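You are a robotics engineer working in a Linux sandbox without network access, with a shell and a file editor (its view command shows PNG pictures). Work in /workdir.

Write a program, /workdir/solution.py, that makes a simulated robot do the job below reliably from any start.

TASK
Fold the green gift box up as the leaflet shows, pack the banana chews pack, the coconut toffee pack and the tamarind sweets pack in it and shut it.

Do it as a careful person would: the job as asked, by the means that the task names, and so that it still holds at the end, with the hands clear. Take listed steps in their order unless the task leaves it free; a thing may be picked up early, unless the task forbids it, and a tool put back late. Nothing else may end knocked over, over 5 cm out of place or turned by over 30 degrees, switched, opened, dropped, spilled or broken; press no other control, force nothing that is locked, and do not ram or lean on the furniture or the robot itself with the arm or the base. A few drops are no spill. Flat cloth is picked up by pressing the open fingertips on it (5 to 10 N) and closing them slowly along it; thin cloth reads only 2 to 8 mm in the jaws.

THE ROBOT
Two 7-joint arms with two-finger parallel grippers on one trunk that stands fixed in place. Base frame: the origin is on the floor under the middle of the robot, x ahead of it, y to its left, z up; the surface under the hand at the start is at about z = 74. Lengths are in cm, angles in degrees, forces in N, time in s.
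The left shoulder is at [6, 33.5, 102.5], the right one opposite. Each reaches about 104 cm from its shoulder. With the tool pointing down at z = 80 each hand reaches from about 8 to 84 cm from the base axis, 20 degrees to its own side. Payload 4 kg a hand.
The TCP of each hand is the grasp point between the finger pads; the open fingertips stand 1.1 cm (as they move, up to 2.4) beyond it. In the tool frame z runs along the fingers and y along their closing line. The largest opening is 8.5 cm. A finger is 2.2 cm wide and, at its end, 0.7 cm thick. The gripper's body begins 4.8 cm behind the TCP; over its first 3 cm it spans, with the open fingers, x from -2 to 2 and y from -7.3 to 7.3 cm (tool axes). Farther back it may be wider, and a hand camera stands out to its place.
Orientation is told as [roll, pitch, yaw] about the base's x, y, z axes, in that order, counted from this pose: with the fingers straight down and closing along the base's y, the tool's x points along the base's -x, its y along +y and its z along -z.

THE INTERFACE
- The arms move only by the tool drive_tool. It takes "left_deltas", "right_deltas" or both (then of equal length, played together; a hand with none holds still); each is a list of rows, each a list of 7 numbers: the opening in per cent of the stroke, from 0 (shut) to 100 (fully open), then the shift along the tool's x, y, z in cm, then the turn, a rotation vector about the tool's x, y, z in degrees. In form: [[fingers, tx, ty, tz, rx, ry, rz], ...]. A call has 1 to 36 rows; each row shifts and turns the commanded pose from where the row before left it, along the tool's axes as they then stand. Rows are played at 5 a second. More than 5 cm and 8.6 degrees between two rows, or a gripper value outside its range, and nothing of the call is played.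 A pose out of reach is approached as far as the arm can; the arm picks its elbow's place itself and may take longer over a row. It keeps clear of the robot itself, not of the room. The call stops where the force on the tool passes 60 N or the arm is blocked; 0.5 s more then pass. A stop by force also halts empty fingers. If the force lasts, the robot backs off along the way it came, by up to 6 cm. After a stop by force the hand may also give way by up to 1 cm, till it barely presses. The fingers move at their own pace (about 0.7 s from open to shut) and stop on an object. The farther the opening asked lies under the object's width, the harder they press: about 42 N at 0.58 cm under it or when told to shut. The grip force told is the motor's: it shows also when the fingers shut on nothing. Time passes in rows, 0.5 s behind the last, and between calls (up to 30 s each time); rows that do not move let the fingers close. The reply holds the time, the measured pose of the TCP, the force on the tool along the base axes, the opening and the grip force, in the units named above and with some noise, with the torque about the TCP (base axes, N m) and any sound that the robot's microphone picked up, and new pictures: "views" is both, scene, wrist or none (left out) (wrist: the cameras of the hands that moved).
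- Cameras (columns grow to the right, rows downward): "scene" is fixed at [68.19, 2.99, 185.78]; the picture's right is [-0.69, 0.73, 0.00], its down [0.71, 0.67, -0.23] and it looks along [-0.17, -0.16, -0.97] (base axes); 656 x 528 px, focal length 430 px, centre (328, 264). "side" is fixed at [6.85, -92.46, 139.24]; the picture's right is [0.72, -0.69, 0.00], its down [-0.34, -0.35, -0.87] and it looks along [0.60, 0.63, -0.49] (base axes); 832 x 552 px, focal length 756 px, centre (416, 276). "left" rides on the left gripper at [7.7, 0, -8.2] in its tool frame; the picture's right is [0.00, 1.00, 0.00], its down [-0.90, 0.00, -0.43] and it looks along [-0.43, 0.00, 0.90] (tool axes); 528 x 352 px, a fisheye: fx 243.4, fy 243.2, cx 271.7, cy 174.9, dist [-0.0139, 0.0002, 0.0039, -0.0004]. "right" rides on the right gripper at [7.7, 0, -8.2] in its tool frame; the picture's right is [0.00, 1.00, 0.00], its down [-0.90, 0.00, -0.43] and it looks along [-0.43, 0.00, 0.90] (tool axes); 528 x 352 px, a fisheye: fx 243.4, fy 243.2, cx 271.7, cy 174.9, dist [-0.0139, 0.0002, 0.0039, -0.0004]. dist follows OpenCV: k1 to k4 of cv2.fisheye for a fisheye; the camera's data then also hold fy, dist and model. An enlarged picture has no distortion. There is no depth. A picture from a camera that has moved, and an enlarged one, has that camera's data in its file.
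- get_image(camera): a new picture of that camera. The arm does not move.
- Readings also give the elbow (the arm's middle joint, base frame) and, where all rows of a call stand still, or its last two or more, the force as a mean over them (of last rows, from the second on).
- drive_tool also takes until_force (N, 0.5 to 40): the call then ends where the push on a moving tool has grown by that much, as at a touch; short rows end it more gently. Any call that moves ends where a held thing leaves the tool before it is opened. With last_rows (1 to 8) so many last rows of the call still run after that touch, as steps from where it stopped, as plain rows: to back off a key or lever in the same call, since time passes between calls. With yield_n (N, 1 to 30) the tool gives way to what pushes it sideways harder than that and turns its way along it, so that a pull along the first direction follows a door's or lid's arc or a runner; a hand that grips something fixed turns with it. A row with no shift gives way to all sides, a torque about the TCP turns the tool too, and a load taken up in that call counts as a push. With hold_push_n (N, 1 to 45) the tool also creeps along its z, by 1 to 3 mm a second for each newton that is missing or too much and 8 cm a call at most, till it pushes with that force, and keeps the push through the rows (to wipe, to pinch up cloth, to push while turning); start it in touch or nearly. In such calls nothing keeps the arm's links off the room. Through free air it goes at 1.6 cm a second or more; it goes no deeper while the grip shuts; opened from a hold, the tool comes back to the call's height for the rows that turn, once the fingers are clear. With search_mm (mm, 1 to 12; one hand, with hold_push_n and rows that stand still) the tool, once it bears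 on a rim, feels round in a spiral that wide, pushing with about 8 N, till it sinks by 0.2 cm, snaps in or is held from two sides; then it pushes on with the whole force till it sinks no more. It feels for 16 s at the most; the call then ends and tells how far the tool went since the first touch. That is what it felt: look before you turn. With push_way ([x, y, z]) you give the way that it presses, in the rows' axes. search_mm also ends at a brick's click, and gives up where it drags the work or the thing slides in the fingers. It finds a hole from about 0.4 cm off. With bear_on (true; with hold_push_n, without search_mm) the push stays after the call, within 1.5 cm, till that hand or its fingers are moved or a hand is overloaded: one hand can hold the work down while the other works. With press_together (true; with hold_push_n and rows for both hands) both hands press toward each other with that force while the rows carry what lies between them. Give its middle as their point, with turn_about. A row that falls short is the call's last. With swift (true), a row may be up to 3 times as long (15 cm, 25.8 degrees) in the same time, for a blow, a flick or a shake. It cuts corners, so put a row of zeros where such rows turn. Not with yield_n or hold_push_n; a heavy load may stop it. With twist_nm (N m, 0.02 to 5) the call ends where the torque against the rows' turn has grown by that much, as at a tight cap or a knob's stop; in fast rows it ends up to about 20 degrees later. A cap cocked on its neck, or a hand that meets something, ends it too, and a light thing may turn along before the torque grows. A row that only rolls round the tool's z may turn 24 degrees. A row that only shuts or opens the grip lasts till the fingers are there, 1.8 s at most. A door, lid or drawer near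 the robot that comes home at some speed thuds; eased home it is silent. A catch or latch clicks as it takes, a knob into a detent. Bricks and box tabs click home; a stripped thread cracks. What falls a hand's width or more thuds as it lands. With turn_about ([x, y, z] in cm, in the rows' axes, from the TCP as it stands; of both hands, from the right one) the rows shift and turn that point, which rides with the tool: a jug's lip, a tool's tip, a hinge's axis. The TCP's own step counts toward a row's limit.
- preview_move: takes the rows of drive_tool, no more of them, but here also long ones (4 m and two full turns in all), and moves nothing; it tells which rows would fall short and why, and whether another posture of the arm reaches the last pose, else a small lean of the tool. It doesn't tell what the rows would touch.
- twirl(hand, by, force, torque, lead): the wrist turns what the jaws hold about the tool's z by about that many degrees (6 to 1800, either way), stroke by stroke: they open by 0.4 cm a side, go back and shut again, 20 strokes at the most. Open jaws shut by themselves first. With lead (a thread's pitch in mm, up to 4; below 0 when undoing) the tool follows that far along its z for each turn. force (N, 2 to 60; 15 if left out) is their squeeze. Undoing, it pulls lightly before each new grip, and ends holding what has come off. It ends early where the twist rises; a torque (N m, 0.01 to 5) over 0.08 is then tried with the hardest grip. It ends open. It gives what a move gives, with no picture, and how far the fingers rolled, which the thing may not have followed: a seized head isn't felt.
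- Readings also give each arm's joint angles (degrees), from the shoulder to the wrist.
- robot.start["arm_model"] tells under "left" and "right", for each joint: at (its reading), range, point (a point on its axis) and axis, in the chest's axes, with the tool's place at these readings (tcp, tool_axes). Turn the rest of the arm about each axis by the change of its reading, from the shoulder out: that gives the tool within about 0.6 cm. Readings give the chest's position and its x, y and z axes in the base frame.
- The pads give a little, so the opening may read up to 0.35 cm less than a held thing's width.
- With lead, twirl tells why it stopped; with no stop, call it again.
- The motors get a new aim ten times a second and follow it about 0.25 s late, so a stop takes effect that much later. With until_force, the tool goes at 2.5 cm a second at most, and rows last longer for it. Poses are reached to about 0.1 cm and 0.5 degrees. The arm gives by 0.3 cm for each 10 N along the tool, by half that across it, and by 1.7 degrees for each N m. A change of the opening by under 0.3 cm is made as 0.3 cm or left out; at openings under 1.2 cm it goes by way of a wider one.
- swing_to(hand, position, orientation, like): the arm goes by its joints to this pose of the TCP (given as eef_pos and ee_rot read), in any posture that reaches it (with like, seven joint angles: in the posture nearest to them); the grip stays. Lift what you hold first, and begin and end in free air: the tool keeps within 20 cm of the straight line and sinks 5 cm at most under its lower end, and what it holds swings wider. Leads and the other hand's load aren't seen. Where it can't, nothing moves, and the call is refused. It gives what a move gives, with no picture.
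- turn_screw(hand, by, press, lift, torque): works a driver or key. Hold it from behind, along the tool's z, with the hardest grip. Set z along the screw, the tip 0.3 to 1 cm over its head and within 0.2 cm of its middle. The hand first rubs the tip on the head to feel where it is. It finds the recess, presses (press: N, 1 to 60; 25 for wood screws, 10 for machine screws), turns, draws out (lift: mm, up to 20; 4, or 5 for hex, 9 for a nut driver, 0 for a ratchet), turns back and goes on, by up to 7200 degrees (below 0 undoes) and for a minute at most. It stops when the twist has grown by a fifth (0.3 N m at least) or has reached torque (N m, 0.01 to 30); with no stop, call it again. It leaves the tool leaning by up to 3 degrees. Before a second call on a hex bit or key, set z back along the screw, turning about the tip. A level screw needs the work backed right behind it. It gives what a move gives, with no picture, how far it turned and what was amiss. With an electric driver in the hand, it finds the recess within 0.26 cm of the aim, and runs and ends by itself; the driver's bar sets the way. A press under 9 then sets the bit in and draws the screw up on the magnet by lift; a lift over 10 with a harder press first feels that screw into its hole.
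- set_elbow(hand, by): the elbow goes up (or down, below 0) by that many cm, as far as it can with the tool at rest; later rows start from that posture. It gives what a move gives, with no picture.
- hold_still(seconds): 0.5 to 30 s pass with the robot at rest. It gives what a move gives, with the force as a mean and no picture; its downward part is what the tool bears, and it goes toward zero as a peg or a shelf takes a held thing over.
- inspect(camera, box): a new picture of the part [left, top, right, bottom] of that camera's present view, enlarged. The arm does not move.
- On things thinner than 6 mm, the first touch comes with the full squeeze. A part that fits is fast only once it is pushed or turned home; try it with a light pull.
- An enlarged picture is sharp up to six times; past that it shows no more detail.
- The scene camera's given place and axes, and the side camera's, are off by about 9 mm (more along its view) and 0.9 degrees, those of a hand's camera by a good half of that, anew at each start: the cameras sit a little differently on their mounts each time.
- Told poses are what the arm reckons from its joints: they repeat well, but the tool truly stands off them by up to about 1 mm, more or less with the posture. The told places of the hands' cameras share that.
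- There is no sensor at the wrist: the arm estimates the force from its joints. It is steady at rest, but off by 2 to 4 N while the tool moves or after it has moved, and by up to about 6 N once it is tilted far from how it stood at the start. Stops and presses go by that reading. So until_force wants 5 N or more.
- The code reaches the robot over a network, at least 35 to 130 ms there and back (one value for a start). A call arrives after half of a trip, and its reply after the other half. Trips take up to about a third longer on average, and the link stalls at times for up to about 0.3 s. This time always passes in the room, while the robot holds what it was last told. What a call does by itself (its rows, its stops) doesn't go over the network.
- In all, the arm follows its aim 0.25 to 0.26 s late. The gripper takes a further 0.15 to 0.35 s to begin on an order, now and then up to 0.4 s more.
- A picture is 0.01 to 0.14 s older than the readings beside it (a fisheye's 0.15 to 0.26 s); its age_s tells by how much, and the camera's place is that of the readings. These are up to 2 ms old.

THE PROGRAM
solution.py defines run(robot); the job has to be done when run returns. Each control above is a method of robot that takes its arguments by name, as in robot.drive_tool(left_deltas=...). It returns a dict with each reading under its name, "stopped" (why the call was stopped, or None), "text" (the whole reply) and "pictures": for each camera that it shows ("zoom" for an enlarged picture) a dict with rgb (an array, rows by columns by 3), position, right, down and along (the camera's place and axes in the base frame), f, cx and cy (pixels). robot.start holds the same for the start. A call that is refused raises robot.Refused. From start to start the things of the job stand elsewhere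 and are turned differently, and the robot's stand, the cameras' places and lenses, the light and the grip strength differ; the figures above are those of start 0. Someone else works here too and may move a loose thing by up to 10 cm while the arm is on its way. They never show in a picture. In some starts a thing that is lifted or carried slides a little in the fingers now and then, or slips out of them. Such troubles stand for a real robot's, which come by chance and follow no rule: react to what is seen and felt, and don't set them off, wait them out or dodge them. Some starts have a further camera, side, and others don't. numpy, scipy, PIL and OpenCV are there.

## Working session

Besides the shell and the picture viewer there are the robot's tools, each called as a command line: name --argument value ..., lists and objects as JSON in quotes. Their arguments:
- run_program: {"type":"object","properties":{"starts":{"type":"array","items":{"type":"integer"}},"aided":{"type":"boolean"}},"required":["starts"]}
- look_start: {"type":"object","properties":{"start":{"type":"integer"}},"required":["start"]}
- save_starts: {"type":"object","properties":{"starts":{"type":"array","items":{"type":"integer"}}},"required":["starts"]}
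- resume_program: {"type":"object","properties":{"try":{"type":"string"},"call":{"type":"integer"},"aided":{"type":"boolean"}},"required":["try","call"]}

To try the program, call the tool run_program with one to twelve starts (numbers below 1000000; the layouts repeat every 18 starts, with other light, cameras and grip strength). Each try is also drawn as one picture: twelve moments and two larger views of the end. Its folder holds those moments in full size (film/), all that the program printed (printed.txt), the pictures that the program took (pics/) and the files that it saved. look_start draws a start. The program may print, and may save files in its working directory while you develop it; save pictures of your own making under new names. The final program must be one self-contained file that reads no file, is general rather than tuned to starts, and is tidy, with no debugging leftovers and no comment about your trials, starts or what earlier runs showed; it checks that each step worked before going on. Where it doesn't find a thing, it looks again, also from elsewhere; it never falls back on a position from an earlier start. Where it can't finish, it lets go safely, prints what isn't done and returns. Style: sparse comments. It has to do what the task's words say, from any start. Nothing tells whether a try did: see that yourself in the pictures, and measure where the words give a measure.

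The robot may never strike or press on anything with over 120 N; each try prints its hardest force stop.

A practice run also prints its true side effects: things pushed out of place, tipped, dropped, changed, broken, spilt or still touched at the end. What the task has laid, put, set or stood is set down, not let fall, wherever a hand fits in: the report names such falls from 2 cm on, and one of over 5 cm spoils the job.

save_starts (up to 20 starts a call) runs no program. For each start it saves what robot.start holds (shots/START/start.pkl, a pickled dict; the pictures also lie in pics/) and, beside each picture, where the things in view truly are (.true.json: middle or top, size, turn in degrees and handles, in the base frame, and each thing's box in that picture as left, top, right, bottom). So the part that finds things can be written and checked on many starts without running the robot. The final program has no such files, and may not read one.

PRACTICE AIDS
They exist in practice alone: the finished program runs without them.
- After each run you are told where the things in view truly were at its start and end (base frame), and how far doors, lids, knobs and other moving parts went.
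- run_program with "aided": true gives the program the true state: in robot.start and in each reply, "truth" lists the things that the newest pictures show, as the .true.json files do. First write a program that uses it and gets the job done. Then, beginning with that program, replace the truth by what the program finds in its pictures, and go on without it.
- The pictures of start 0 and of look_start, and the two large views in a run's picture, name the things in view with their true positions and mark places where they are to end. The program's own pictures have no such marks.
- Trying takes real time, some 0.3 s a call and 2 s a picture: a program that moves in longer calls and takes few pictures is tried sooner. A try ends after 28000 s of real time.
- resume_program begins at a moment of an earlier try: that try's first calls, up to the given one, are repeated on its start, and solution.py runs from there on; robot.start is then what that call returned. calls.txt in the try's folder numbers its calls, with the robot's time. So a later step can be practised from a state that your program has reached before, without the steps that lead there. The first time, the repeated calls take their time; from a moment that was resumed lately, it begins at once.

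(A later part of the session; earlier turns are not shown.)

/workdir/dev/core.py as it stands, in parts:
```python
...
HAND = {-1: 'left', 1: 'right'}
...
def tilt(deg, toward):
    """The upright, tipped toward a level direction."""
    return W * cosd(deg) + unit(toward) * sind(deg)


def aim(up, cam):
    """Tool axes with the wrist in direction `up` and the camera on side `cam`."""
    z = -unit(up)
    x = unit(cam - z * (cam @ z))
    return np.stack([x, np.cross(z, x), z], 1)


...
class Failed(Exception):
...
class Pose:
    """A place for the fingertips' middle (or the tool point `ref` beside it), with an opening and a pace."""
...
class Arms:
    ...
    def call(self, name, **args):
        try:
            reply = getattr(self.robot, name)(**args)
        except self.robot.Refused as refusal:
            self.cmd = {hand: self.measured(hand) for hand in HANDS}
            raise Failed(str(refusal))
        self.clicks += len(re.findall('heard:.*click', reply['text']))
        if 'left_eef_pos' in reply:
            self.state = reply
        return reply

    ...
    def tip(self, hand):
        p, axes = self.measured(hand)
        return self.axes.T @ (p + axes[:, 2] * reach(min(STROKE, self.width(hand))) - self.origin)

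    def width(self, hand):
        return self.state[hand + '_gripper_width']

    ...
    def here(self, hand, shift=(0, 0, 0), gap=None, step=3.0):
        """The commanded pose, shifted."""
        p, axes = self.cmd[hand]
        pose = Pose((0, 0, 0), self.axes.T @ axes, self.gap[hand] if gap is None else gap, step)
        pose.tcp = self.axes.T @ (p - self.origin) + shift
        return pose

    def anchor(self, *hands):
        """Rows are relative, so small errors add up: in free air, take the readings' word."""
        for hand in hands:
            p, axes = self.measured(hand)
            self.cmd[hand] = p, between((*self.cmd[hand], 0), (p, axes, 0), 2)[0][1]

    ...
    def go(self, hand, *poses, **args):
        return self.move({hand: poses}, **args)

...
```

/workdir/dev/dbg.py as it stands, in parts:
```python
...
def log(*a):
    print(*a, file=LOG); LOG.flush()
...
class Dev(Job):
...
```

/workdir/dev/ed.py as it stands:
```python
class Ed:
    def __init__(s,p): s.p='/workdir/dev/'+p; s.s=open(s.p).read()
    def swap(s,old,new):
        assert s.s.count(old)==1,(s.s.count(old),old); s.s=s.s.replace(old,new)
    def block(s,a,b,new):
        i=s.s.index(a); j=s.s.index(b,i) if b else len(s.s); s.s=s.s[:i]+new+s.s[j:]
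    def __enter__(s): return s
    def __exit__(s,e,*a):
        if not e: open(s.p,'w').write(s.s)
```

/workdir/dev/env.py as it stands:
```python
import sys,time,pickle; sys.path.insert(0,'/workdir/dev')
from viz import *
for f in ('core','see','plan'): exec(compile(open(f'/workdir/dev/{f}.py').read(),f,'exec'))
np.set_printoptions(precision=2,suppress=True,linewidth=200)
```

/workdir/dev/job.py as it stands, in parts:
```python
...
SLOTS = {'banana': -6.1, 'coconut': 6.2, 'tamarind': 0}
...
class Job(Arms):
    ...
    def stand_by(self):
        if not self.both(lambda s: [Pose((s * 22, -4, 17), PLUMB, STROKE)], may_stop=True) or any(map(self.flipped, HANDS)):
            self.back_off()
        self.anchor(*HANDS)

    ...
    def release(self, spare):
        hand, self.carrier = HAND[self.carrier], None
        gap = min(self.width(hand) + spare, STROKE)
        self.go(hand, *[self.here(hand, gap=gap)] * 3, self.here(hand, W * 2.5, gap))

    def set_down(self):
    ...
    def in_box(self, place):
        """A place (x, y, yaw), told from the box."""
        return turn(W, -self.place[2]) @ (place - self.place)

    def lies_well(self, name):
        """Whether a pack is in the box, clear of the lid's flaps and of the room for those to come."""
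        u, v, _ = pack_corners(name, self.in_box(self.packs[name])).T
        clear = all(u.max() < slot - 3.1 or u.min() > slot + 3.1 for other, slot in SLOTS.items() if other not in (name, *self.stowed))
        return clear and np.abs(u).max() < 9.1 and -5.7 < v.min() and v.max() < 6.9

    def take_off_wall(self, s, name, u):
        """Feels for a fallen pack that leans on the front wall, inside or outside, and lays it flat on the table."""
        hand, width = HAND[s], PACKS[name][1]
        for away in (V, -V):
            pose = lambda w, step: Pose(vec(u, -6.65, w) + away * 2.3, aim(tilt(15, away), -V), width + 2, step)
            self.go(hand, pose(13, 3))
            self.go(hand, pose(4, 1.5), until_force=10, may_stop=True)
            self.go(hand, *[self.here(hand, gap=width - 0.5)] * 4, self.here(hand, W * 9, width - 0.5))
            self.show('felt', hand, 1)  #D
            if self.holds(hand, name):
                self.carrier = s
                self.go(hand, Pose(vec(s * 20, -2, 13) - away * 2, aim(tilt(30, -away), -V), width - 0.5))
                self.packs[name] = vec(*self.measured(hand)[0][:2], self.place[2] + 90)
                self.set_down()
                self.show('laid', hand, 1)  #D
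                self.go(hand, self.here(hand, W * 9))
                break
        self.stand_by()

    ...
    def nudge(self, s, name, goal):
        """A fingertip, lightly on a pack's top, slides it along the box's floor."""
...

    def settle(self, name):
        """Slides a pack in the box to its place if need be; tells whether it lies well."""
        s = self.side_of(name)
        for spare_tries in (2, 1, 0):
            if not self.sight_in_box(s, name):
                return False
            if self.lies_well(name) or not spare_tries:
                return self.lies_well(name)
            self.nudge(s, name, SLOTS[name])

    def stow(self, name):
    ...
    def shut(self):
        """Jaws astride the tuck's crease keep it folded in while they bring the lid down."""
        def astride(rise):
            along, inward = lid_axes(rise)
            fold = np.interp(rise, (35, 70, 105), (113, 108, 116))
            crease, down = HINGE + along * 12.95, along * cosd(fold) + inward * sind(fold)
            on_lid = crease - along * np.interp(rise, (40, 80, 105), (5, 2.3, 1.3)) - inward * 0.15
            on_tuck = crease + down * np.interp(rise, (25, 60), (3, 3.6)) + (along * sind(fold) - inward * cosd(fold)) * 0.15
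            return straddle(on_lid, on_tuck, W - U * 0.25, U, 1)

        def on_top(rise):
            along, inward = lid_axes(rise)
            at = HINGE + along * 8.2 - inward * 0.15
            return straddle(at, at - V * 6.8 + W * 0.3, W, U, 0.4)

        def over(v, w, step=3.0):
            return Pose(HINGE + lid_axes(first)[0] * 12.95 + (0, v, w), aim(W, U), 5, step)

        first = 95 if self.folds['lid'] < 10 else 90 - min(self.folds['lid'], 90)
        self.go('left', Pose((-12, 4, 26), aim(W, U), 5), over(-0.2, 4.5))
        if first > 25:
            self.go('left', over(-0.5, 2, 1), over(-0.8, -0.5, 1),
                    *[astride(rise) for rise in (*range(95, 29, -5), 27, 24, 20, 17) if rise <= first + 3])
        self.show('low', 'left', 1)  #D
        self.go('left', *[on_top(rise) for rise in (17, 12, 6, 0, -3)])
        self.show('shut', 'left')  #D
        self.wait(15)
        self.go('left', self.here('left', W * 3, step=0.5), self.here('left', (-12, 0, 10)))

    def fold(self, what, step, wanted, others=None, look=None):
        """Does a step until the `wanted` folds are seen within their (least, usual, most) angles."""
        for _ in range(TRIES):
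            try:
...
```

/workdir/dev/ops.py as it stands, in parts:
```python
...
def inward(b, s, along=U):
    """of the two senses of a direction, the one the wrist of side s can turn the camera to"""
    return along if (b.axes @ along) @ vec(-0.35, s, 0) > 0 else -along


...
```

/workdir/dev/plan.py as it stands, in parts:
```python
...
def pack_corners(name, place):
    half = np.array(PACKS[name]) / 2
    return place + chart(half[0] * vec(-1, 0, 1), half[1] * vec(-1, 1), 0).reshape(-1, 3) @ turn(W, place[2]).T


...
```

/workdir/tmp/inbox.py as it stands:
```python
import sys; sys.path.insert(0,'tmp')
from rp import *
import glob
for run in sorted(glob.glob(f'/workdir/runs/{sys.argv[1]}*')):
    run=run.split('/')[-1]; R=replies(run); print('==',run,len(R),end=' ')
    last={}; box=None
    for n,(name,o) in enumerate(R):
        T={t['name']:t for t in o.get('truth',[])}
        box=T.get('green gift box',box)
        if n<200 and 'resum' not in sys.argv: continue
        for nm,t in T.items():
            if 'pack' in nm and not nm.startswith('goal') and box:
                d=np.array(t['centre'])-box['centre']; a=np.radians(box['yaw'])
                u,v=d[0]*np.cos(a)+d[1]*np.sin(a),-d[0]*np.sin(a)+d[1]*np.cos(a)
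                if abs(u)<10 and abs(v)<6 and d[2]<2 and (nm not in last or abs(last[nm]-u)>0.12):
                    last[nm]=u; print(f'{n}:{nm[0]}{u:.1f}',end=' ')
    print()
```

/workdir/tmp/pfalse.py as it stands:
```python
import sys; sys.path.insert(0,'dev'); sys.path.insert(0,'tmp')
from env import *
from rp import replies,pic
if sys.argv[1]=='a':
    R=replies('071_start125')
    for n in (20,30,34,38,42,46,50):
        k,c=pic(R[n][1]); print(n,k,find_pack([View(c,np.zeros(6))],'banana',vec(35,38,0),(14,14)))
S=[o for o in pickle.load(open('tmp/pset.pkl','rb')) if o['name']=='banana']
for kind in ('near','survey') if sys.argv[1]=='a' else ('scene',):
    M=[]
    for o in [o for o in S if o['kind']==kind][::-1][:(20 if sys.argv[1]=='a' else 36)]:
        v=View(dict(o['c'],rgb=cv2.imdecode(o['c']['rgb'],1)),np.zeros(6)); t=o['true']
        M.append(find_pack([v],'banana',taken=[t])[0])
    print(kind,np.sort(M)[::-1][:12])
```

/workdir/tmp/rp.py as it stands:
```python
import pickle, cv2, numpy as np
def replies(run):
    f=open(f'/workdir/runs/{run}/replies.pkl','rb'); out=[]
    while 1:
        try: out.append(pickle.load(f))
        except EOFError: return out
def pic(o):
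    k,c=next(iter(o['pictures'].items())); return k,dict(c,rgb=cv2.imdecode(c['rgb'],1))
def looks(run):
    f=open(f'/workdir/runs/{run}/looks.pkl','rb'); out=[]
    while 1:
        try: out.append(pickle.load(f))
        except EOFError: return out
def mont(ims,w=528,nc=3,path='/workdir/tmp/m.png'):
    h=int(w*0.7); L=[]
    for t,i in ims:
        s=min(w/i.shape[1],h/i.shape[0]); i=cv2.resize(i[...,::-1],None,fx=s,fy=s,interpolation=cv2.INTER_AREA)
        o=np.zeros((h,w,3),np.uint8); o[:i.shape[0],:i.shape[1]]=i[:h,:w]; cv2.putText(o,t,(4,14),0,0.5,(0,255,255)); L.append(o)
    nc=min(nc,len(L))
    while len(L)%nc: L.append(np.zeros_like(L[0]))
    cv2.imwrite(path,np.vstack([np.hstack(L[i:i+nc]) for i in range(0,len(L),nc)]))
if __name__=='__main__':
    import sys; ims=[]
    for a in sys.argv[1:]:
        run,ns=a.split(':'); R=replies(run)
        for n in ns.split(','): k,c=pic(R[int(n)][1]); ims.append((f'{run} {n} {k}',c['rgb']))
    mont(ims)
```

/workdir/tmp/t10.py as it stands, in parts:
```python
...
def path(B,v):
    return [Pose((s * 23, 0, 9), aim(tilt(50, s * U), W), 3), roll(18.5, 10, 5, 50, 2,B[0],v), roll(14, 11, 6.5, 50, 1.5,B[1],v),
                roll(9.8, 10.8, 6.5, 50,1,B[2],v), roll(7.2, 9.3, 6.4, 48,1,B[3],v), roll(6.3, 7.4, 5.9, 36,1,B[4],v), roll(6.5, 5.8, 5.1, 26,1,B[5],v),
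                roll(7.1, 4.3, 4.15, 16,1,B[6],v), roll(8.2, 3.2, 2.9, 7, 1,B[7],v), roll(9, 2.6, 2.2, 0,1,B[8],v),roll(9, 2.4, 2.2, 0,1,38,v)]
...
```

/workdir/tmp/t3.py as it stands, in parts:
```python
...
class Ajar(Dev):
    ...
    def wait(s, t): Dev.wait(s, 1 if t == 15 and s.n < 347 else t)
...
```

```bash
cd /workdir; sed -i "s/taken=\[t\])\[0\])/taken=[t+vec(x,y,0) for x in (-5,0,5) for y in (-5,0,5)])[0])/" tmp/pfalse.py
(OMP_NUM_THREADS=1 timeout 560 python3 tmp/pfalse.py a > tmp/o1 &
OMP_NUM_THREADS=1 timeout 560 python3 tmp/pfalse.py b > tmp/o2; wait); tail -2 tmp/o1; echo; cat tmp/o2; grep -n "TROUBLE" -B6 -A14 runs/071_start120/log.txt | cut -c1-150; sed -n '/LID-2/,$p' runs/071_start126/log.txt | grep -v LOOK | head -60 | cut -c1-110
```

```text
near [0.42 0.4  0.37 0.35 0.32 0.29 0.28 0.   0.   0.   0.   0.  ]
survey [0.38 0.31 0.31 0.31 0.3  0.3  0.27 0.   0.   0.   0.   0.  ]

scene [0.41 0.4  0.4  0.39 0.38 0.36 0.35 0.35 0.34 0.32 0.28 0.  ]
110-#306 LOOK t774 [54.0 11.7 -90.6] q1.00 box[0.0 -0.1 -0.4] LID-29
111-#306 banana 0.72 [54.6 18.0 1.0] err[-0.1 0.1 0.0]
112-   in box [-6.2  0.6 91.6]
113-#308 coconut 0.77 [59.9 41.2 0.0] err[0.1 0.2 -1.0]
114-#311 gripped: l[0.0 0.0 0.9] F[3 -1 -1] g4.80 box[0.0 -0.1 -0.4] 
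115-   #312>> stopped in row 3 (left hand): the held thing left the tool; the commanded pose is now the measured one
116:TROUBLE the coconut pack slipped out
117-#313 trouble: l[0.0 -0.0 8.7] F[5 -1 -2] g4.33[-27 47 -34 81 28 60 168] r[-10.1 -51.4 17.0] F[-2 -1 0] g8.48[8 36 -32 87 20 64 135] box[0.0 -0.1 -
118-#323 LOOK t800 [54.0 11.8 -90.7] q1.00 box[0.1 -0.1 -0.3] LID-29
119-#329 LOOK t806 [54.0 11.7 -90.5] q1.00 box[0.0 -0.1 -0.5] LID-29
120-#329 coconut 0.00  
121-#331 coconut 0.78 [59.9 40.9 5.0] err[0.0 0.1 0.0]
122-#334 gripped: l[-0.0 0.0 0.8] F[2 -2 -2] g4.80 box[0.0 -0.1 -0.5] 
123-#339 LOOK t819 [54.0 11.8 -90.8] q1.00 box[0.1 -0.1 -0.2] LID-28
124-#342 coconut 0.72 [54.2 8.5 -1.0] err[-0.1 0.2 0.0]
125-#343 down: l[3.5 0.6 1.2] F[0 3 -1] g4.80 box[0.1 -0.1 -0.2] 
126-#352 LOOK t838 [54.0 11.8 -90.7] q0.92 box[0.1 -0.1 -0.4] LID-29
127-#352 coconut 0.75 [54.5 5.7 -2.0] err[0.1 0.2 0.0]
128-   in box [ 6.1  0.6 88.7]
129-#354 tamarind 0.68 [49.4 -42.4 211.0] err[0.1 0.0 0.0]
130-#357 gripped: r[-0.0 0.0 1.3] F[2 -1 1] g4.61 box[0.1 -0.1 -0.3] TK78
#181 STEP raise a side
#183 hold: l[-3.7 0.4 0.6] F[-4 -7 32] g2.13 box[0.0 -0.0 0.1] 
#186 edge -0.03: r[24.9 0.0 -0.1] F[12 -1 4] box[0.0 -0.0 -0.0] 
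#187 pried: r[20.8 0.0 5.9] F[5 -1 8] box[0.0 -0.0 0.1] RI64 RT7
#190 under: r[12.2 0.1 10.2] F[2 1 1] g7.07 box[0.0 -0.0 -0.0] RI38 RT4 RO60 FW89
   #195>> stopped in row 5 (left hand): the held thing left the tool; the commanded pose is now the measured o
#200 STEP roll a side in
#202 drawn: l[-10.4 0.1 6.7] F[-1 -4 16] g4.55[6 38 -12 98 10 45 67] box[0.1 -0.1 -0.1] RI32 RT1
#204 down: r[9.9 2.0 3.6] F[-2 1 5] g2.37[17 59 -54 104 -83 -64 60] box[0.1 -0.1 0.0] RI138 RT17 RO90 RFE90
#205 clamp: r[10.6 2.9 3.1] F[0 -2 2] g0.91[19 60 -50 107 -75 -65 52] box[0.1 0.3 1.4] RI124 RT56
   #206>> stopped in row 4 (left hand): the held thing left the tool; the commanded pose is now the measured o
   #212>> heard: click, click
#213 pressed: r[10.3 3.2 1.6] F[2 -1 27] g1.33 box[-0.1 0.6 1.1] RI92 RT88
#225 STEP crease the wings
#226 wings: l[-13.0 7.9 15.0] F[0 -1 3] g0.29[-5 43 -10 71 -8 72 84] r[13.0 8.2 15.1] F[1 -0 2] g0.29[15 53 -1
#240 STEP fold the wings in
#241 pinched: l[-6.7 7.5 13.9] F[-2 -1 1] g1.79[-22 59 -20 72 -39 76 110] r[6.7 7.6 13.9] F[1 1 -1] g1.72[-6 6
#249 STEP crease the tuck flap
#250 holds: r[10.5 -1.5 4.2] F[-1 2 -0] g0.96 box[-0.0 -0.1 -0.2] RW94 LW92
#251 tuck: l[-2.0 8.3 22.2] F[-2 -1 0] g0.29[0 43 -11 60 -18 79 83] box[-0.1 -0.1 -0.0] LID-7
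#252 folded: l[-2.1 15.0 14.6] F[3 -1 6] g0.29[-24 73 -50 126 12 -72 134] box[-0.1 -0.2 0.1] BW85 LID-50 TK133
#263 banana 0.68 [40.2 40.1 179.0] err[0.0 0.2 -1.0]
#266 gripped: l[-0.1 -0.0 0.8] F[1 -0 2] g4.99 box[0.1 -0.1 -0.1] RT85
#274 banana 0.62 [53.7 15.0 181.0] err[-0.1 0.2 0.0]
#275 down: l[-3.4 0.6 1.2] F[-0 -1 -0] g4.99 box[0.1 -0.1 -0.0] BW90 LID-27
#284 banana 0.68 [54.1 17.4 182.0] err[-0.0 0.2 0.0]
   in box [ -6.1   0.7 270.8]
#286 coconut 0.78 [64.0 38.0 179.0] err[0.1 -0.0 -1.0]
   #288>> stopped in row 3 (left hand): the force on the tool changed by as much as was asked; the commanded p
#291 coconut 0.81 [64.3 32.9 179.0] err[-0.1 -0.0 0.0]
#293 coconut 0.78 [64.3 32.8 178.0] err[-0.1 -0.1 -1.0]
#296 gripped: l[-0.0 0.1 0.8] F[1 -0 0] g4.81 box[0.1 -0.1 -0.2] 
#304 coconut 0.72 [54.0 7.8 181.0] err[-0.1 0.1 0.0]
#305 down: l[3.4 0.3 1.1] F[0 1 2] g4.81 box[0.1 -0.1 -0.1] 
#317 coconut 0.76 [54.2 6.3 179.0] err[-0.0 -0.0 -1.0]
   in box [  2.9   0.3 267.7]
#325 coconut 0.75 [54.2 6.0 179.0] err[0.0 -0.1 -1.0]
   in box [  3.    0.4 267.8]
#333 coconut 0.76 [54.4 5.3 179.0] err[0.2 0.0 -1.0]
   in box [  3.5   0.5 267.8]
#339 coconut 0.76 [54.2 5.3 179.0] err[-0.0 -0.0 -1.0]
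   in box [  3.5   0.3 267.9]
#344 coconut 0.75 [54.4 5.4 179.0] err[0.2 0.1 -1.0]
#347 gripped: l[-0.0 -0.1 1.1] F[1 1 1] g4.81 box[0.1 -0.1 -0.1] 
#350 coconut 0.72 [54.0 5.3 181.0] err[-0.1 0.1 0.0]
#351 down: l[3.5 0.6 1.1] F[-0 -1 2] g4.81 box[0.1 -0.1 -0.1] 
#360 coconut 0.75 [54.2 2.6 180.0] err[-0.0 0.0 0.0]
   in box [  6.2   0.3 268.9]
#362 tamarind 0.87 [57.4 -33.5 191.0] err[-0.0 -0.1 0.0]
#365 gripped: r[-0.1 0.0 1.2] F[-0 -2 -1] g4.60 box[0.1 -0.1 -0.1] TK76
#373 tamarind 0.69 [54.3 8.8 182.0] err[0.2 0.1 1.0]
#374 down: r[-0.1 0.4 1.5] F[-0 1 -2] g4.60 box[0.1 -0.1 -0.1] 
#382 tamarind 0.82 [54.2 8.9 182.0] err[0.1 0.0 1.0]
   in box [ -0.1   0.4 270.9]
#388 banana 0.66 [54.3 15.4 181.0] err[-0.1 0.0 0.0]
   in box [ -6.6   0.7 269.9]
#396 banana 0.67 [54.2 15.0 179.0] err[-0.0 0.1 0.0]
   in box [ -6.2   0.5 267.9]
#402 coconut 0.74 [54.2 2.4 180.0] err[0.0 -0.1 -1.0]
   in box [  6.4   0.4 268.9]
```

```bash
cd /workdir; python3 - <<'E'
import sys; sys.path.insert(0,'tmp')
from rp import *
R=replies('071_start126')
for n in list(range(305,309))+list(range(317,321))+list(range(325,329))+list(range(388,392)):
    name,o=R[n]
    T={t['name']:t for t in o.get('truth',[])}
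    c=[ (k[:4],t['centre'],t.get('size'),t.get('tilt')) for k,t in T.items() if k.endswith('pack') and not k.startswith('goal') and k[0] in 'bc']
    print(n,name,o.get('time'),o.get('left_eef_pos'),o.get('left_contact_force'),o.get('left_gripper_width'),c, o.get('stopped'))
E
grep -E "^(30[5-8]|31[89]|32[067]) " runs/071_start126/calls.txt
```

```text
305 drive_tool 797.2 [53.91, 7.8, 77.25] [1.1, -0.2, 1.6] 4.81 [('bana', [54.1, 17.2, 75.4], [10.0, 5.0, 2.2], 0), ('coco', [53.9, 7.8, 75.4], [9.0, 4.8, 2.2], 0)] None
306 drive_tool 799.0 [53.9, 7.81, 79.75] [0.1, -1.5, 1.9] 5.43 [('bana', [54.1, 17.2, 75.4], [10.0, 5.0, 2.2], 0), ('coco', [53.9, 7.8, 75.4], [9.0, 4.8, 2.2], 0)] None
307 drive_tool 802.2 [53.84, 11.74, 77.97] [-1.9, 0.2, 0.9] 0.0 [('bana', [54.4, 15.4, 75.4], [10.0, 5.0, 2.2], 0), ('coco', [54.2, 6.3, 75.4], [9.0, 4.8, 2.2], 0)] None
308 drive_tool 803.8 [53.76, 11.78, 87.97] [-0.8, 1.8, 1.0] 0.0 [('bana', [54.4, 15.5, 75.4], [10.0, 5.0, 2.2], 0), ('coco', [54.2, 6.3, 75.4], [9.0, 4.8, 2.2], 0)] None
317 get_image None None None None [('bana', [54.4, 15.5, 75.4], [10.0, 5.0, 2.2], 0), ('coco', [54.2, 6.3, 75.4], [9.0, 4.8, 2.2], 0)] None
318 drive_tool 815.4 [54.3, 6.31, 90.54] [-0.4, 0.2, 2.3] 0.0 [('bana', [54.4, 15.5, 75.4], [10.0, 5.0, 2.2], 0), ('coco', [54.2, 6.3, 75.4], [9.0, 4.8, 2.2], 0)] None
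319 drive_tool 822.4 [54.23, 2.53, 90.76] [-1.1, 2.5, 0.7] 0.0 [('bana', [54.4, 15.4, 75.4], [10.0, 5.0, 2.2], 0), ('coco', [54.2, 6.1, 75.4], [9.0, 4.8, 2.2], 0)] None
320 drive_tool 823.8 [52.69, 5.44, 90.1] [-3.0, 0.9, 0.8] 8.53 [('bana', [54.4, 15.4, 75.4], [10.0, 5.0, 2.2], 0), ('coco', [54.2, 6.1, 75.4], [9.0, 4.8, 2.2], 0)] None
325 get_image None None None None [('bana', [54.4, 15.4, 75.4], [10.0, 5.0, 2.2], 0), ('coco', [54.2, 6.1, 75.4], [9.0, 4.8, 2.2], 0)] None
326 drive_tool 831.0 [54.26, 6.04, 90.51] [0.8, 1.7, 2.0] 0.0 [('bana', [54.4, 15.4, 75.4], [10.0, 5.0, 2.2], 0), ('coco', [54.2, 6.1, 75.4], [9.0, 4.8, 2.2], 0)] None
327 drive_tool 837.9 [54.32, 2.45, 90.73] [-1.2, 0.4, 1.6] 0.0 [('bana', [54.4, 15.1, 75.4], [10.0, 5.0, 2.2], 0), ('coco', [54.2, 5.3, 75.4], [9.0, 4.8, 2.2], 0)] None
328 drive_tool 838.9 [52.81, 5.41, 90.14] [-1.0, 1.7, 3.5] 7.05 [('bana', [54.4, 15.1, 75.4], [10.0, 5.0, 2.2], 0), ('coco', [54.2, 5.3, 75.4], [9.0, 4.8, 2.2], 0)] None
388 get_image None None None None [('bana', [54.4, 15.4, 75.4], [10.0, 5.0, 2.2], 0), ('coco', [54.2, 2.5, 75.4], [9.0, 4.8, 2.2], 0)] None
389 drive_tool 929.9 [54.35, 14.03, 90.59] [0.8, 0.6, 2.2] 0.0 [('bana', [54.4, 15.4, 75.4], [10.0, 5.0, 2.2], 0), ('coco', [54.2, 2.5, 75.4], [9.0, 4.8, 2.2], 0)] None
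390 drive_tool 934.9 [53.9, 13.35, 90.75] [-2.5, 0.5, 1.5] 0.0 [('bana', [54.2, 14.9, 75.4], [10.0, 5.0, 2.2], 0), ('coco', [54.2, 2.5, 75.4], [9.0, 4.8, 2.2], 0)] None
391 drive_tool 936.2 [52.65, 12.41, 90.16] [-2.6, 1.3, 2.4] 8.53 [('bana', [54.2, 14.9, 75.4], [10.0, 5.0, 2.2], 0), ('coco', [54.2, 2.5, 75.4], [9.0, 4.8, 2.2], 0)] None
305 797.2 s drive_tool
306 799.0 s drive_tool
307 802.2 s drive_tool
308 803.8 s drive_tool
318 815.4 s drive_tool
319 822.4 s drive_tool
320 823.8 s drive_tool
326 831.0 s drive_tool
327 837.9 s drive_tool
```

```bash
cd /workdir; python3 - <<'E'
import sys; sys.path.insert(0,'tmp')
from rp import *
for run,n0 in (('124',312),('121',338),('127',299),('129',335),('130',327),('131',311)):
    R=replies('071_start'+run)
    for n in range(n0-1,n0+3):
        name,o=R[n]
        T={t['name']:t for t in o.get('truth',[])}
        c=[ (k[:4],t['centre'],t['yaw']) for k,t in T.items() if k.endswith('pack') and not k.startswith('goal')]
        print(run,n,o.get('right_eef_pos'),o.get('right_ee_rot'),o.get('right_gripper_width'),o.get('right_grip_force'),sorted(c))
E
```

```text
124 311 None None None None [('bana', [54.4, 16.9, 75.4], 1.0), ('coco', [54.9, 4.7, 75.4], -1.0), ('tama', [54.5, 10.9, 83.4], 1.0)]
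124 312 [54.71, 10.88, 77.74] [-0.1, 0.0, 1.1] 4.6 17.5 [('bana', [54.4, 17.0, 75.4], 1.0), ('coco', [54.9, 4.7, 75.4], -1.0), ('tama', [54.7, 10.9, 75.4], 1.0)]
124 313 [54.66, 10.93, 80.3] [0.0, 0.0, 1.1] 5.24 0.1 [('bana', [54.4, 17.5, 75.4], 1.0), ('coco', [54.9, 4.6, 75.4], 0.0), ('tama', [54.7, 11.0, 75.4], 1.0)]
124 314 [54.68, 10.92, 90.22] [0.0, 0.0, 1.1] 5.24 0.1 [('bana', [54.4, 17.5, 75.4], 1.0), ('coco', [54.9, 4.6, 75.4], 0.0), ('tama', [54.7, 11.0, 75.4], 1.0)]
121 337 None None None None [('bana', [54.7, 19.1, 75.4], 1.0), ('coco', [54.6, 7.0, 75.4], -1.0), ('tama', [54.4, 13.1, 83.4], 180.0)]
121 338 [54.78, 13.09, 77.78] [-0.1, 0.1, -0.2] 4.61 22.0 [('bana', [54.7, 19.2, 75.4], 1.0), ('coco', [54.6, 7.0, 75.4], -1.0), ('tama', [54.7, 13.2, 75.5], 180.0)]
121 339 [54.8, 13.07, 80.13] [0.1, -0.2, -0.2] 5.2 0.1 [('bana', [54.7, 19.5, 75.4], 0.0), ('coco', [54.6, 6.9, 75.4], -1.0), ('tama', [54.7, 13.2, 75.4], 180.0)]
121 340 [54.72, 13.04, 90.17] [0.2, -0.2, -0.2] 5.2 0.1 [('bana', [54.7, 19.5, 75.4], 0.0), ('coco', [54.6, 6.9, 75.4], -1.0), ('tama', [54.7, 13.2, 75.4], 180.0)]
127 298 None None None None [('bana', [55.7, 18.3, 75.4], -1.0), ('coco', [55.2, 6.1, 75.4], -4.0), ('tama', [55.3, 12.2, 83.3], -2.0)]
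127 299 [55.35, 12.14, 77.82] [0.1, -0.1, -2.4] 4.64 24.0 [('bana', [55.7, 18.3, 75.4], -1.0), ('coco', [55.2, 6.1, 75.4], -4.0), ('tama', [55.5, 12.2, 75.4], -2.0)]
127 300 [55.35, 12.09, 80.24] [0.0, 0.0, -2.4] 5.23 0.1 [('bana', [55.7, 18.6, 75.4], -2.0), ('coco', [55.2, 5.8, 75.4], -3.0), ('tama', [55.5, 12.2, 75.4], -2.0)]
127 301 [55.32, 12.18, 90.23] [0.1, 0.0, -2.4] 5.23 0.0 [('bana', [55.7, 18.6, 75.4], -2.0), ('coco', [55.2, 5.8, 75.4], -3.0), ('tama', [55.5, 12.2, 75.4], -2.0)]
129 334 None None None None [('bana', [54.7, 16.1, 75.4], 0.0), ('coco', [54.4, 3.9, 75.4], -2.0), ('tama', [54.6, 10.0, 82.9], -1.0)]
129 335 [54.78, 10.06, 78.26] [0.0, 0.1, -0.8] 4.59 19.0 [('bana', [54.7, 16.1, 75.4], 0.0), ('coco', [54.4, 3.9, 75.4], -2.0), ('tama', [54.8, 10.1, 75.4], -1.0)]
129 336 [54.74, 10.03, 80.19] [0.0, 0.1, -0.8] 5.25 0.1 [('bana', [54.7, 16.1, 75.4], 0.0), ('coco', [54.4, 3.9, 75.4], -2.0), ('tama', [54.8, 10.1, 75.4], -1.0)]
129 337 [54.76, 9.98, 90.2] [0.0, 0.0, -0.8] 5.25 0.2 [('bana', [54.7, 16.1, 75.4], 0.0), ('coco', [54.4, 3.9, 75.4], -2.0), ('tama', [54.8, 10.1, 75.4], -1.0)]
130 326 None None None None [('bana', [54.7, 17.8, 75.4], 179.0), ('coco', [53.8, 5.6, 75.4], -3.0), ('tama', [54.1, 11.9, 83.4], 178.0)]
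130 327 [53.95, 11.92, 78.04] [0.4, 0.1, -1.4] 4.6 22.8 [('bana', [54.7, 17.8, 75.4], 179.0), ('coco', [53.8, 5.6, 75.4], -3.0), ('tama', [53.9, 12.0, 75.7], 178.0)]
130 328 [53.92, 11.95, 80.12] [-0.1, 0.1, -1.8] 5.2 0.0 [('bana', [54.7, 17.8, 75.4], 179.0), ('coco', [53.8, 5.6, 75.4], -3.0), ('tama', [53.9, 11.9, 75.4], 179.0)]
130 329 [53.95, 11.98, 90.2] [0.0, 0.0, -1.7] 5.2 0.0 [('bana', [54.7, 17.8, 75.4], 179.0), ('coco', [53.8, 5.6, 75.4], -3.0), ('tama', [53.9, 11.9, 75.4], 179.0)]
131 310 None None None None [('bana', [55.0, 17.4, 75.4], -1.0), ('coco', [54.3, 5.2, 75.4], -4.0), ('tama', [54.9, 11.4, 83.4], -3.0)]
131 311 [54.85, 11.41, 77.76] [0.1, 0.1, -2.6] 4.6 17.6 [('bana', [55.0, 17.5, 75.4], -2.0), ('coco', [54.3, 5.2, 75.4], -4.0), ('tama', [54.8, 11.4, 75.5], -3.0)]
131 312 [54.79, 11.43, 80.27] [-0.1, -0.2, -2.7] 5.25 0.0 [('bana', [55.0, 17.9, 75.4], -2.0), ('coco', [54.3, 5.1, 75.4], -4.0), ('tama', [54.9, 11.4, 75.4], -3.0)]
131 313 [54.77, 11.43, 90.23] [-0.1, -0.2, -2.6] 5.25 0.0 [('bana', [55.0, 17.9, 75.4], -2.0), ('coco', [54.3, 5.1, 75.4], -4.0), ('tama', [54.9, 11.4, 75.4], -3.0)]
```

```bash
cd /workdir; cat > tmp/x1.py <<'E'
RESUME=('071_start124',312)
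def release(s, spare):
    if s.n < 312: return Job.release(s, spare)
    hand=HAND[s.carrier]; w=s.width(hand)
    def rep(tag):
        log(tag, s.width(hand), s.state[hand+'_grip_force'], s.state[hand+'_eef_pos'], [(n[:4],t['centre'][1]) for n,t in s.T.items() if n.endswith('pack') and not n.startswith('goal')])
    rep('before')
    for g in (-0.15,0.2,0.55):
        s.go(hand,*[s.here(hand,gap=w+g)]*3); rep(g)
    s.go(hand,s.here(hand,W*2.5)); rep('up')
    raise Exception('end')
Dev.release=release
E
dev/mk "$(cat tmp/x1.py)"
```

```text
(no output)
```

resume_program --try "071_start124" --call 312 --aided true

```text
start 124: the program crashed; ended at 849 s after 11 calls; force stops 0; side effects: none; picture: runs/072_start124/film.png
truly, at the start (base frame, cm): green gift box middle [52.9, -4.0, 74.1], turned -69.0 degrees; banana chews pack middle [44.2, 39.0, 75.1], turned -81.0 degrees; green gift box inside top [53.2, -3.9, 74.3], turned -69.0 degrees; coconut toffee pack middle [56.3, 27.6, 75.1], turned 3.0 degrees; tamarind sweets pack middle [40.9, -32.8, 75.1], turned -10.0 degrees; green gift box front wall middle [43.6, -7.5, 74.1], turned to 0.0 degrees (shut 90.0, open 0.0); green gift box right front ear middle [48.6, -20.1, 74.1], turned to -0.0 degrees (shut 90.0, open 0.0); green gift box left inner wall middle [45.3, 15.8, 74.1], turned to 0.0 degrees (shut 90.0, open 0.0); green gift box left wall top middle [46.6, 12.5, 74.1], turned to 0.0 degrees (shut 90.0, open 0.0); green gift box right outer wall middle [57.9, -17.2, 74.1], turned to 0.0 degrees (shut 90.0, open 0.0); green gift box right wall top middle [59.2, -20.5, 74.1], turned to 0.0 degrees (shut 90.0, open 0.0); green gift box left outer wall middle [47.8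, 9.2, 74.1], turned to 0.0 degrees (shut 90.0, open 0.0); green gift box left back ear middle [57.2, 12.1, 74.1], turned to 0.0 degrees (shut 90.0, open 0.0); green gift box right inner wall middle [60.4, -23.8, 74.1], turned to 0.0 degrees (shut 90.0, open 0.0); green gift box left front ear middle [38.9, 5.1, 74.1], turned to -0.0 degrees (shut 90.0, open 0.0); green gift box back wall middle [62.1, -0.5, 74.1], turned to -0.0 degrees (shut 90.0, open 0.0)
truly, at the end (base frame, cm): green gift box middle [54.1, 10.8, 74.1], turned -89.0 degrees; banana chews pack middle [54.4, 17.2, 75.4], turned 1.0 degrees; green gift box inside top [54.5, 10.9, 74.3], turned -89.0 degrees; coconut toffee pack middle [54.9, 4.7, 75.4], turned -1.0 degrees; tamarind sweets pack middle [54.7, 11.0, 75.4], turned 1.0 degrees; green gift box right outer wall middle [54.2, 0.0, 77.4], turned to 89.6 degrees (shut 90.0, open 0.0); green gift box right wall top middle [54.2, 0.3, 80.7], turned to 85.6 degrees (shut 90.0, open 0.0); green gift box right front ear middle [50.6, 0.3, 77.3], turned to 89.6 degrees (shut 90.0, open 0.0); green gift box right inner wall middle [54.2, 0.7, 77.5], turned to 93.7 degrees (shut 90.0, open 0.0); green gift box right back ear middle [57.9, 0.4, 77.2], turned to 89.6 degrees (shut 90.0, open 0.0); green gift box right lid wing middle [61.8, 1.3, 87.7], turned to 91.8 degrees (shut 90.0, open 0.0); green gift box left wall top middle [53.9, 21.4, 80.6], turned to 91.1 degrees (shut 90.0, open 0.0); green gift box left lid wing middle [61.5, 20.5, 87.6], turned to 94.4 degrees (shut 90.0, open 0.0); green gift box left front ear middle [50.3, 21.3, 77.3], turned to 89.6 degrees (shut 90.0, open 0.0); green gift box left outer wall middle [53.9,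 21.7, 77.4], turned to 89.6 degrees (shut 90.0, open 0.0); green gift box left inner wall middle [53.9, 21.0, 77.4], turned to 88.3 degrees (shut 90.0, open 0.0)
truly, parts that move: green gift box front wall turns from 90 (shut) to 0 (open) degrees: 0 at the start, 0 to 147.2 on the way, 90.3 at the end; green gift box right front ear turns from 90 (shut) to 0 (open) degrees: -0 at the start, -34.2 to 154.5 on the way, 89.6 at the end; green gift box left inner wall turns from 90 (shut) to 0 (open) degrees: 0 at the start, 0 to 133.6 on the way, 88.3 at the end; green gift box left wall top turns from 90 (shut) to 0 (open) degrees: 0 at the start, 0 to 92.8 on the way, 91.1 at the end; green gift box right outer wall turns from 90 (shut) to 0 (open) degrees: 0 at the start, -0.1 to 90.5 on the way, 89.6 at the end; green gift box right wall top turns from 90 (shut) to 0 (open) degrees: 0 at the start, 0 to 88.8 on the way, 85.6 at the end; green gift box left outer wall turns from 90 (shut) to 0 (open) degrees: 0 at the start, -0.1 to 90.5 on the way, 89.6 at the end; green gift box left back ear turns from 90 (shut) to 0 (open) degrees: 0 at the start, -27.9 to 149 on the way, 89.6 at the end
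Traceback (most recent call last):
  File "solution.py", line 1391, in run
    try: job.work()
         ~~~~~~~~^^
  File "solution.py", line 1311, in work
    self.stow(name)
    ~~~~~~~~~^^^^^^
  File "solution.py", line 912, in stow
    self.place_in_box(s, name)
    ~~~~~~~~~~~~~~~~~^^^^^^^^^
  File "solution.py", line 840, in place_in_box
    self.release(0.6)
    ~~~~~~~~~~~~^^^^^
  File "solution.py", line 1404, in release
    raise Exception('end')
Exception: end

During handling of the above exception, another exception occurred:

Traceback (most recent call last):
  File "solution.py", line 1393, in run
    log(traceback.format_exc()[-700:]); job.show('FAILED', j=True); job.close_up(); job.let_go()
                                                                                    ~~~~~~~~~~^^
  File "solution.py", line 692, in let_go
    self.set_down()
    ~~~~~~~~~~~~~^^
  File "solution.py", line 775, in set_down
    self.release(2)
    ~~~~~~~~~~~~^^^
  File "solution.py", line 1404, in release
    raise Exception('end')
Exception: end
```

```bash
cd /workdir; cat runs/072*/log.txt | head -20
```

```text
resumed 312 802.9 802.9
#312 down: r[0.0 0.6 1.6] F[1 0 -0] g4.60 box[0.1 -0.0 0.0] 
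before 4.6 17.5 [54.71, 10.88, 77.74] [('bana', 17.0), ('coco', 4.7), ('tama', 10.9)]
-0.15 4.6 16.3 [54.66, 10.97, 77.77] [('bana', 17.0), ('coco', 4.7), ('tama', 11.0)]
0.2 4.83 0.0 [54.67, 10.95, 77.78] [('bana', 17.1), ('coco', 4.7), ('tama', 11.0)]
0.55 5.13 0.1 [54.68, 10.94, 77.78] [('bana', 17.2), ('coco', 4.7), ('tama', 11.0)]
up 5.13 0.1 [54.57, 10.9, 80.13] [('bana', 17.2), ('coco', 4.7), ('tama', 11.0)]
Traceback (most recent call last):
  File "solution.py", line 1391, in run
    try: job.work()
         ~~~~~~~~^^
  File "solution.py", line 1311, in work
    self.stow(name)
    ~~~~~~~~~^^^^^^
  File "solution.py", line 912, in stow
    self.place_in_box(s, name)
    ~~~~~~~~~~~~~~~~~^^^^^^^^^
  File "solution.py", line 840, in place_in_box
    self.release(0.6)
    ~~~~~~~~~~~~^^^^^
```

```bash
cd /workdir; python3 - <<'E'
import sys; sys.path.insert(0,'dev')
from ed import Ed
with Ed('job.py') as e:
    e.swap("""        self.go(hand, *[self.here(hand, gap=gap)] * 3, self.here(hand, W * 2.5, gap))
""","""        self.go(hand, *[self.here(hand, gap=gap - spare * 0.7)] * 3, *[self.here(hand, gap=gap)] * 3, self.here(hand, W * 2.5, gap))
""")
    e.swap("""        self.release(0.6)
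        if u:
            behind = lambda middle, clear: middle - np.sign(u) * (width / 2 + clear)
            self.go(hand, *[pose(behind(at, 1.6), 4, 0)] * 2, pose(behind(at, 1.6), 1.1, 0, 1.5),
""","""        self.release(0.55)
        if u:
            behind = lambda middle, clear: middle - np.sign(u) * (width / 2 + clear)
            self.go(hand, self.here(hand, gap=0))  #NEW
            self.go(hand, pose(behind(at, 1.6), 4, 0), pose(behind(at, 1.6), 1.1, 0, 1.5),
""")
    e.block("    def lies_well(self, name):","    def take_off_wall",'''    def outer_edge(self, name):
        return np.abs(pack_corners(name, self.in_box(self.packs[name]))[:, 0]).max()

    def edge_limit(self):
        """Once no more room for fingers is needed between the packs, the lid's wings get it."""
        return 8.3 if len(self.stowed) == len(SLOTS) else 9.1

    def lies_well(self, name):
        """Whether a pack is in the box, clear of the lid's flaps and of the room for those to come."""
        u, v, _ = pack_corners(name, self.in_box(self.packs[name])).T
        clear = all(u.max() < slot - 3.1 or u.min() > slot + 3.1 for other, slot in SLOTS.items() if other not in (name, *self.stowed))
        return clear and self.outer_edge(name) < self.edge_limit() and -5.7 < v.min() and v.max() < 6.9

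''')
    e.swap("""    def settle(self, name):""",'''    def push_off_wall(self, name):
        """With the jaws astride a side wall, the inner finger goes down along it and pushes a pack inward."""
        u, v, _ = self.in_box(self.packs[name])
        s, goal = int(np.sign(u)), self.edge_limit() + 0.3
        pose = lambda inner, w, step: Pose((s * (inner + 2.5), v, w), aim(tilt(15, -V), -V), 5, step)
        self.go(HAND[s], pose(8.7, 14, 3))
        self.anchor(HAND[s])
        self.go(HAND[s], pose(8.7, 4, 2), pose(10.05, 3.5, 0.5), pose(10.05, 2, 0.5), pose(goal, 2, 0.3), pose(goal + 0.4, 2.2, 0.5),
                pose(goal + 0.4, 14, 3))

    def settle(self, name):''')
    e.swap("""            self.nudge(s, name, SLOTS[name])
""","""            if self.outer_edge(name) > self.edge_limit():
                self.push_off_wall(name)
                self.stand_by()
            else:
                self.nudge(s, name, SLOTS[name])
""")
    e.swap("""        self.wait(15)
        self.go('left', self.here('left', W * 3, step=0.5), self.here('left', (-12, 0, 10)))
""","""        self.wait(15)
        blocked = self.tip('left')[2] > 6.95
        self.go('left', self.here('left', W * 3, step=0.5), self.here('left', (-12, 0, 10)))
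        if blocked:
            raise Failed('the lid met something')
""")
E
sed -i 's/^\(.*\)  #NEW$/            if self.n > 312: self.go(hand, self.here(hand, gap=0))  #NEW/' dev/job.py; grep -n "#NEW" dev/job.py
dev/mk "RESUME=('071_start124',312)"
```

```text
303:            if self.n > 312: self.go(hand, self.here(hand, gap=0))  #NEW
```

resume_program --try "071_start124" --call 312 --aided true

```text
start 124: the program ran to its end; ended at 958 s after 66 calls; force stops 0; side effects: none; picture: runs/073_start124/film.png
truly, at the start (base frame, cm): green gift box middle [52.9, -4.0, 74.1], turned -69.0 degrees; banana chews pack middle [44.2, 39.0, 75.1], turned -81.0 degrees; green gift box inside top [53.2, -3.9, 74.3], turned -69.0 degrees; coconut toffee pack middle [56.3, 27.6, 75.1], turned 3.0 degrees; tamarind sweets pack middle [40.9, -32.8, 75.1], turned -10.0 degrees; green gift box front wall middle [43.6, -7.5, 74.1], turned to 0.0 degrees (shut 90.0, open 0.0); green gift box right front ear middle [48.6, -20.1, 74.1], turned to -0.0 degrees (shut 90.0, open 0.0); green gift box left inner wall middle [45.3, 15.8, 74.1], turned to 0.0 degrees (shut 90.0, open 0.0); green gift box left wall top middle [46.6, 12.5, 74.1], turned to 0.0 degrees (shut 90.0, open 0.0); green gift box right outer wall middle [57.9, -17.2, 74.1], turned to 0.0 degrees (shut 90.0, open 0.0); green gift box right wall top middle [59.2, -20.5, 74.1], turned to 0.0 degrees (shut 90.0, open 0.0); green gift box left outer wall middle [47.8, 9.2, 74.1], turned to 0.0 degrees (shut 90.0, open 0.0); green gift box left back ear middle [57.2, 12.1, 74.1], turned to 0.0 degrees (shut 90.0, open 0.0); green gift box right inner wall middle [60.4, -23.8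, 74.1], turned to 0.0 degrees (shut 90.0, open 0.0); green gift box left front ear middle [38.9, 5.1, 74.1], turned to -0.0 degrees (shut 90.0, open 0.0); green gift box back wall middle [62.1, -0.5, 74.1], turned to -0.0 degrees (shut 90.0, open 0.0)
truly, at the end (base frame, cm): green gift box middle [53.8, 11.1, 74.1], turned -89.0 degrees; banana chews pack middle [54.3, 16.1, 75.4], turned 5.0 degrees; green gift box inside top [54.2, 11.1, 74.3], turned -89.0 degrees; coconut toffee pack middle [54.7, 5.5, 75.4], turned 0.0 degrees; tamarind sweets pack middle [54.5, 11.1, 75.4], turned 2.0 degrees; green gift box left wall top middle [53.6, 21.6, 80.7], turned to 81.3 degrees (shut 90.0, open 0.0); green gift box right wall top middle [54.0, 0.5, 80.7], turned to 84.9 degrees (shut 90.0, open 0.0); green gift box left outer wall middle [53.6, 21.9, 77.4], turned to 89.6 degrees (shut 90.0, open 0.0); green gift box right outer wall middle [54.0, 0.2, 77.4], turned to 89.6 degrees (shut 90.0, open 0.0); green gift box left inner wall middle [53.6, 21.2, 77.6], turned to 98.0 degrees (shut 90.0, open 0.0); green gift box left lid wing middle [53.6, 20.6, 78.0], turned to 94.3 degrees (shut 90.0, open 0.0); green gift box right lid wing middle [54.0, 1.4, 78.0], turned to 91.7 degrees (shut 90.0, open 0.0); green gift box right inner wall middle [54.0, 0.9, 77.5], turned to 94.4 degrees (shut 90.0, open 0.0); green gift box lid middle [53.8, 11.1, 80.4], turned to 90.9 degrees (shut 90.0, open 0.0); green gift box front wall middle [47.1, 10.9, 77.4], turned to 89.2 degrees (shut 90.0, open 0.0); green gift box tuck flap middle [47.4, 10.9, 77.3], turned to 88.7 degrees (shut 90.0, open 0.0)
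truly, parts that move: green gift box front wall turns from 90 (shut) to 0 (open) degrees: 0 at the start, 0 to 90.4 on the way, 89.2 at the end; green gift box right front ear turns from 90 (shut) to 0 (open) degrees: -0 at the start, -0 to 89.6 on the way, 89.6 at the end; green gift box left inner wall turns from 90 (shut) to 0 (open) degrees: 0 at the start, 0 to 98 on the way, 98 at the end; green gift box left wall top turns from 90 (shut) to 0 (open) degrees: 0 at the start, 0 to 91.2 on the way, 81.3 at the end; green gift box right outer wall turns from 90 (shut) to 0 (open) degrees: 0 at the start, 0 to 89.6 on the way, 89.6 at the end; green gift box right wall top turns from 90 (shut) to 0 (open) degrees: 0 at the start, 0 to 85.7 on the way, 84.9 at the end; green gift box left outer wall turns from 90 (shut) to 0 (open) degrees: 0 at the start, 0 to 89.6 on the way, 89.6 at the end; green gift box left back ear turns from 90 (shut) to 0 (open) degrees: 0 at the start, 0 to 0 on the way, 0 at the end
```

```bash
cd /workdir; cat runs/073*/log.txt | cut -c1-150; python3 tmp/inbox.py 073
```

```text
resumed 312 802.9 802.9
#312 down: r[0.0 0.6 1.6] F[1 0 -0] g4.60 box[0.1 -0.0 0.0] 
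#320 LOOK t840 [54.1 10.9 -89.2] q0.93 box[0.1 0.0 0.0] LID-27/-28
#320 tamarind 0.82 [54.7 11.0 1.0] err[0.0 0.1 0.0]
   in box [-0.1  0.6 90.2]
#326 LOOK t846 [54.1 10.9 -89.2] q0.94 box[0.1 0.0 0.0] LID-27/-28
#326 banana 0.80 [54.4 17.3 1.0] err[-0.0 -0.1 0.0]
   in box [-6.4  0.4 90.2]
#335 LOOK t861 [54.1 10.9 -89.2] q0.93 box[0.0 -0.0 0.1] LID-27/-28
#335 banana 0.60 [54.5 16.8 0.0] err[-0.0 0.1 -2.0]
   in box [-5.8  0.4 89.2]
#344 LOOK t875 [54.1 11.0 -89.3] q0.94 box[0.0 0.0 0.1] LID-26/-28
#344 banana 0.62 [54.6 15.9 4.0] err[0.0 -0.1 -1.0]
   in box [-4.9  0.6 93.3]
#350 LOOK t882 [54.1 11.0 -89.3] q0.94 box[0.0 -0.0 0.0] LID-26/-28
#350 coconut 0.74 [55.0 4.6 -1.0] err[0.1 -0.1 -1.0]
   in box [ 6.4  0.8 88.3]
#359 LOOK t897 [54.1 11.0 -89.3] q0.98 box[0.0 -0.0 0.1] LID-26/-28
#359 coconut 0.74 [54.9 5.5 -1.0] err[0.0 0.1 0.0]
   in box [ 5.6  0.7 88.3]
#359 STEP stand the lid up
#367 LOOK t918 [54.0 10.9 -89.2] q0.94 box[-0.1 -0.1 0.2] LID-4/-6
#368 STEP shut the lid
   #370>> stopped in row 33 (left hand): the held thing left the tool; the commanded pose is now the measured one
#371 low: l[-0.0 -3.2 8.4] F[-0 3 4] g5.09[10 30 -17 120 16 7 54] box[-0.1 0.0 0.0] LI98 LT81 RI94 LID72 TK113
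#372 shut: l[-0.0 -4.9 6.7] F[-3 0 5] g6.84 box[-0.2 -0.2 0.3] FW89 LID91 TK89
#378 LOOK t958 [53.8 11.1 -89.0] q1.00 box[0.0 -0.0 0.1] LID103/91 TK90/89
== 073_start124 379 266:b-3.5 268:b-6.1 289:c3.4 291:c6.1 312:t-0.1 313:b-6.6 328:b-5.8 328:c6.3 337:b-5.0 352:c5.6 
```

```bash
cd /workdir; cat > tmp/walls.py <<'E'
import sys; sys.path.insert(0,'tmp')
from rp import *
import glob
for run in sorted(glob.glob(f'/workdir/runs/{sys.argv[1]}*')):
    run=run.split('/')[-1]; R=replies(run); print('==',run,len(R),end=' '); last={}
    for n,(name,o) in enumerate(R):
        row=[]
        for t in o.get('truth',[]):
            nm=t['name'].replace('green gift box ','')
            if 'wall top' in nm:
                v=round(t['now'])
                if abs(last.get(nm,0)-v)>1 and v>70: row.append(f'{nm[0]}T{v}'); last[nm]=v
        if row: print(f'{n}:',*row,end='; ')
    print()
E
python3 tmp/walls.py 073; python3 tmp/walls.py 071
```

```text
== 073_start124 379 157: lT80; 158: lT93; 203: rT89; 233: lT91; 241: rT87; 328: lT86; 337: lT81; 352: rT85; 
== 071_start120 413 189: lT88; 190: lT93; 233: rT71; 234: rT88; 251: lT91; 273: rT86; 
== 071_start121 387 173: lT94; 175: lT92; 221: rT92; 263: rT90; 
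== 071_start122 359 164: lT78; 165: lT92; 183: lT90; 210: rT80; 211: rT88; 249: rT86; 
== 071_start123 349 153: lT94; 200: rT81; 201: rT88; 244: rT86; 343: lT92; 
== 071_start124 352 157: lT80; 158: lT93; 203: rT89; 233: lT91; 241: rT87; 
== 071_start125 58 
== 071_start126 422 168: lT94; 211: rT71; 212: rT88; 251: rT86; 
== 071_start127 338 142: lT93; 190: rT93; 204: rT91; 
== 071_start128 384 186: lT93; 234: rT82; 235: rT89; 249: lT91; 273: rT87; 
== 071_start129 374 153: lT76; 154: lT92; 203: rT90; 220: rT88; 368: rT86; 
== 071_start130 366 161: lT94; 210: rT93; 241: rT91; 254: lT92; 
== 071_start131 351 153: lT94; 155: lT92; 201: rT81; 202: rT88; 244: rT86; 
```

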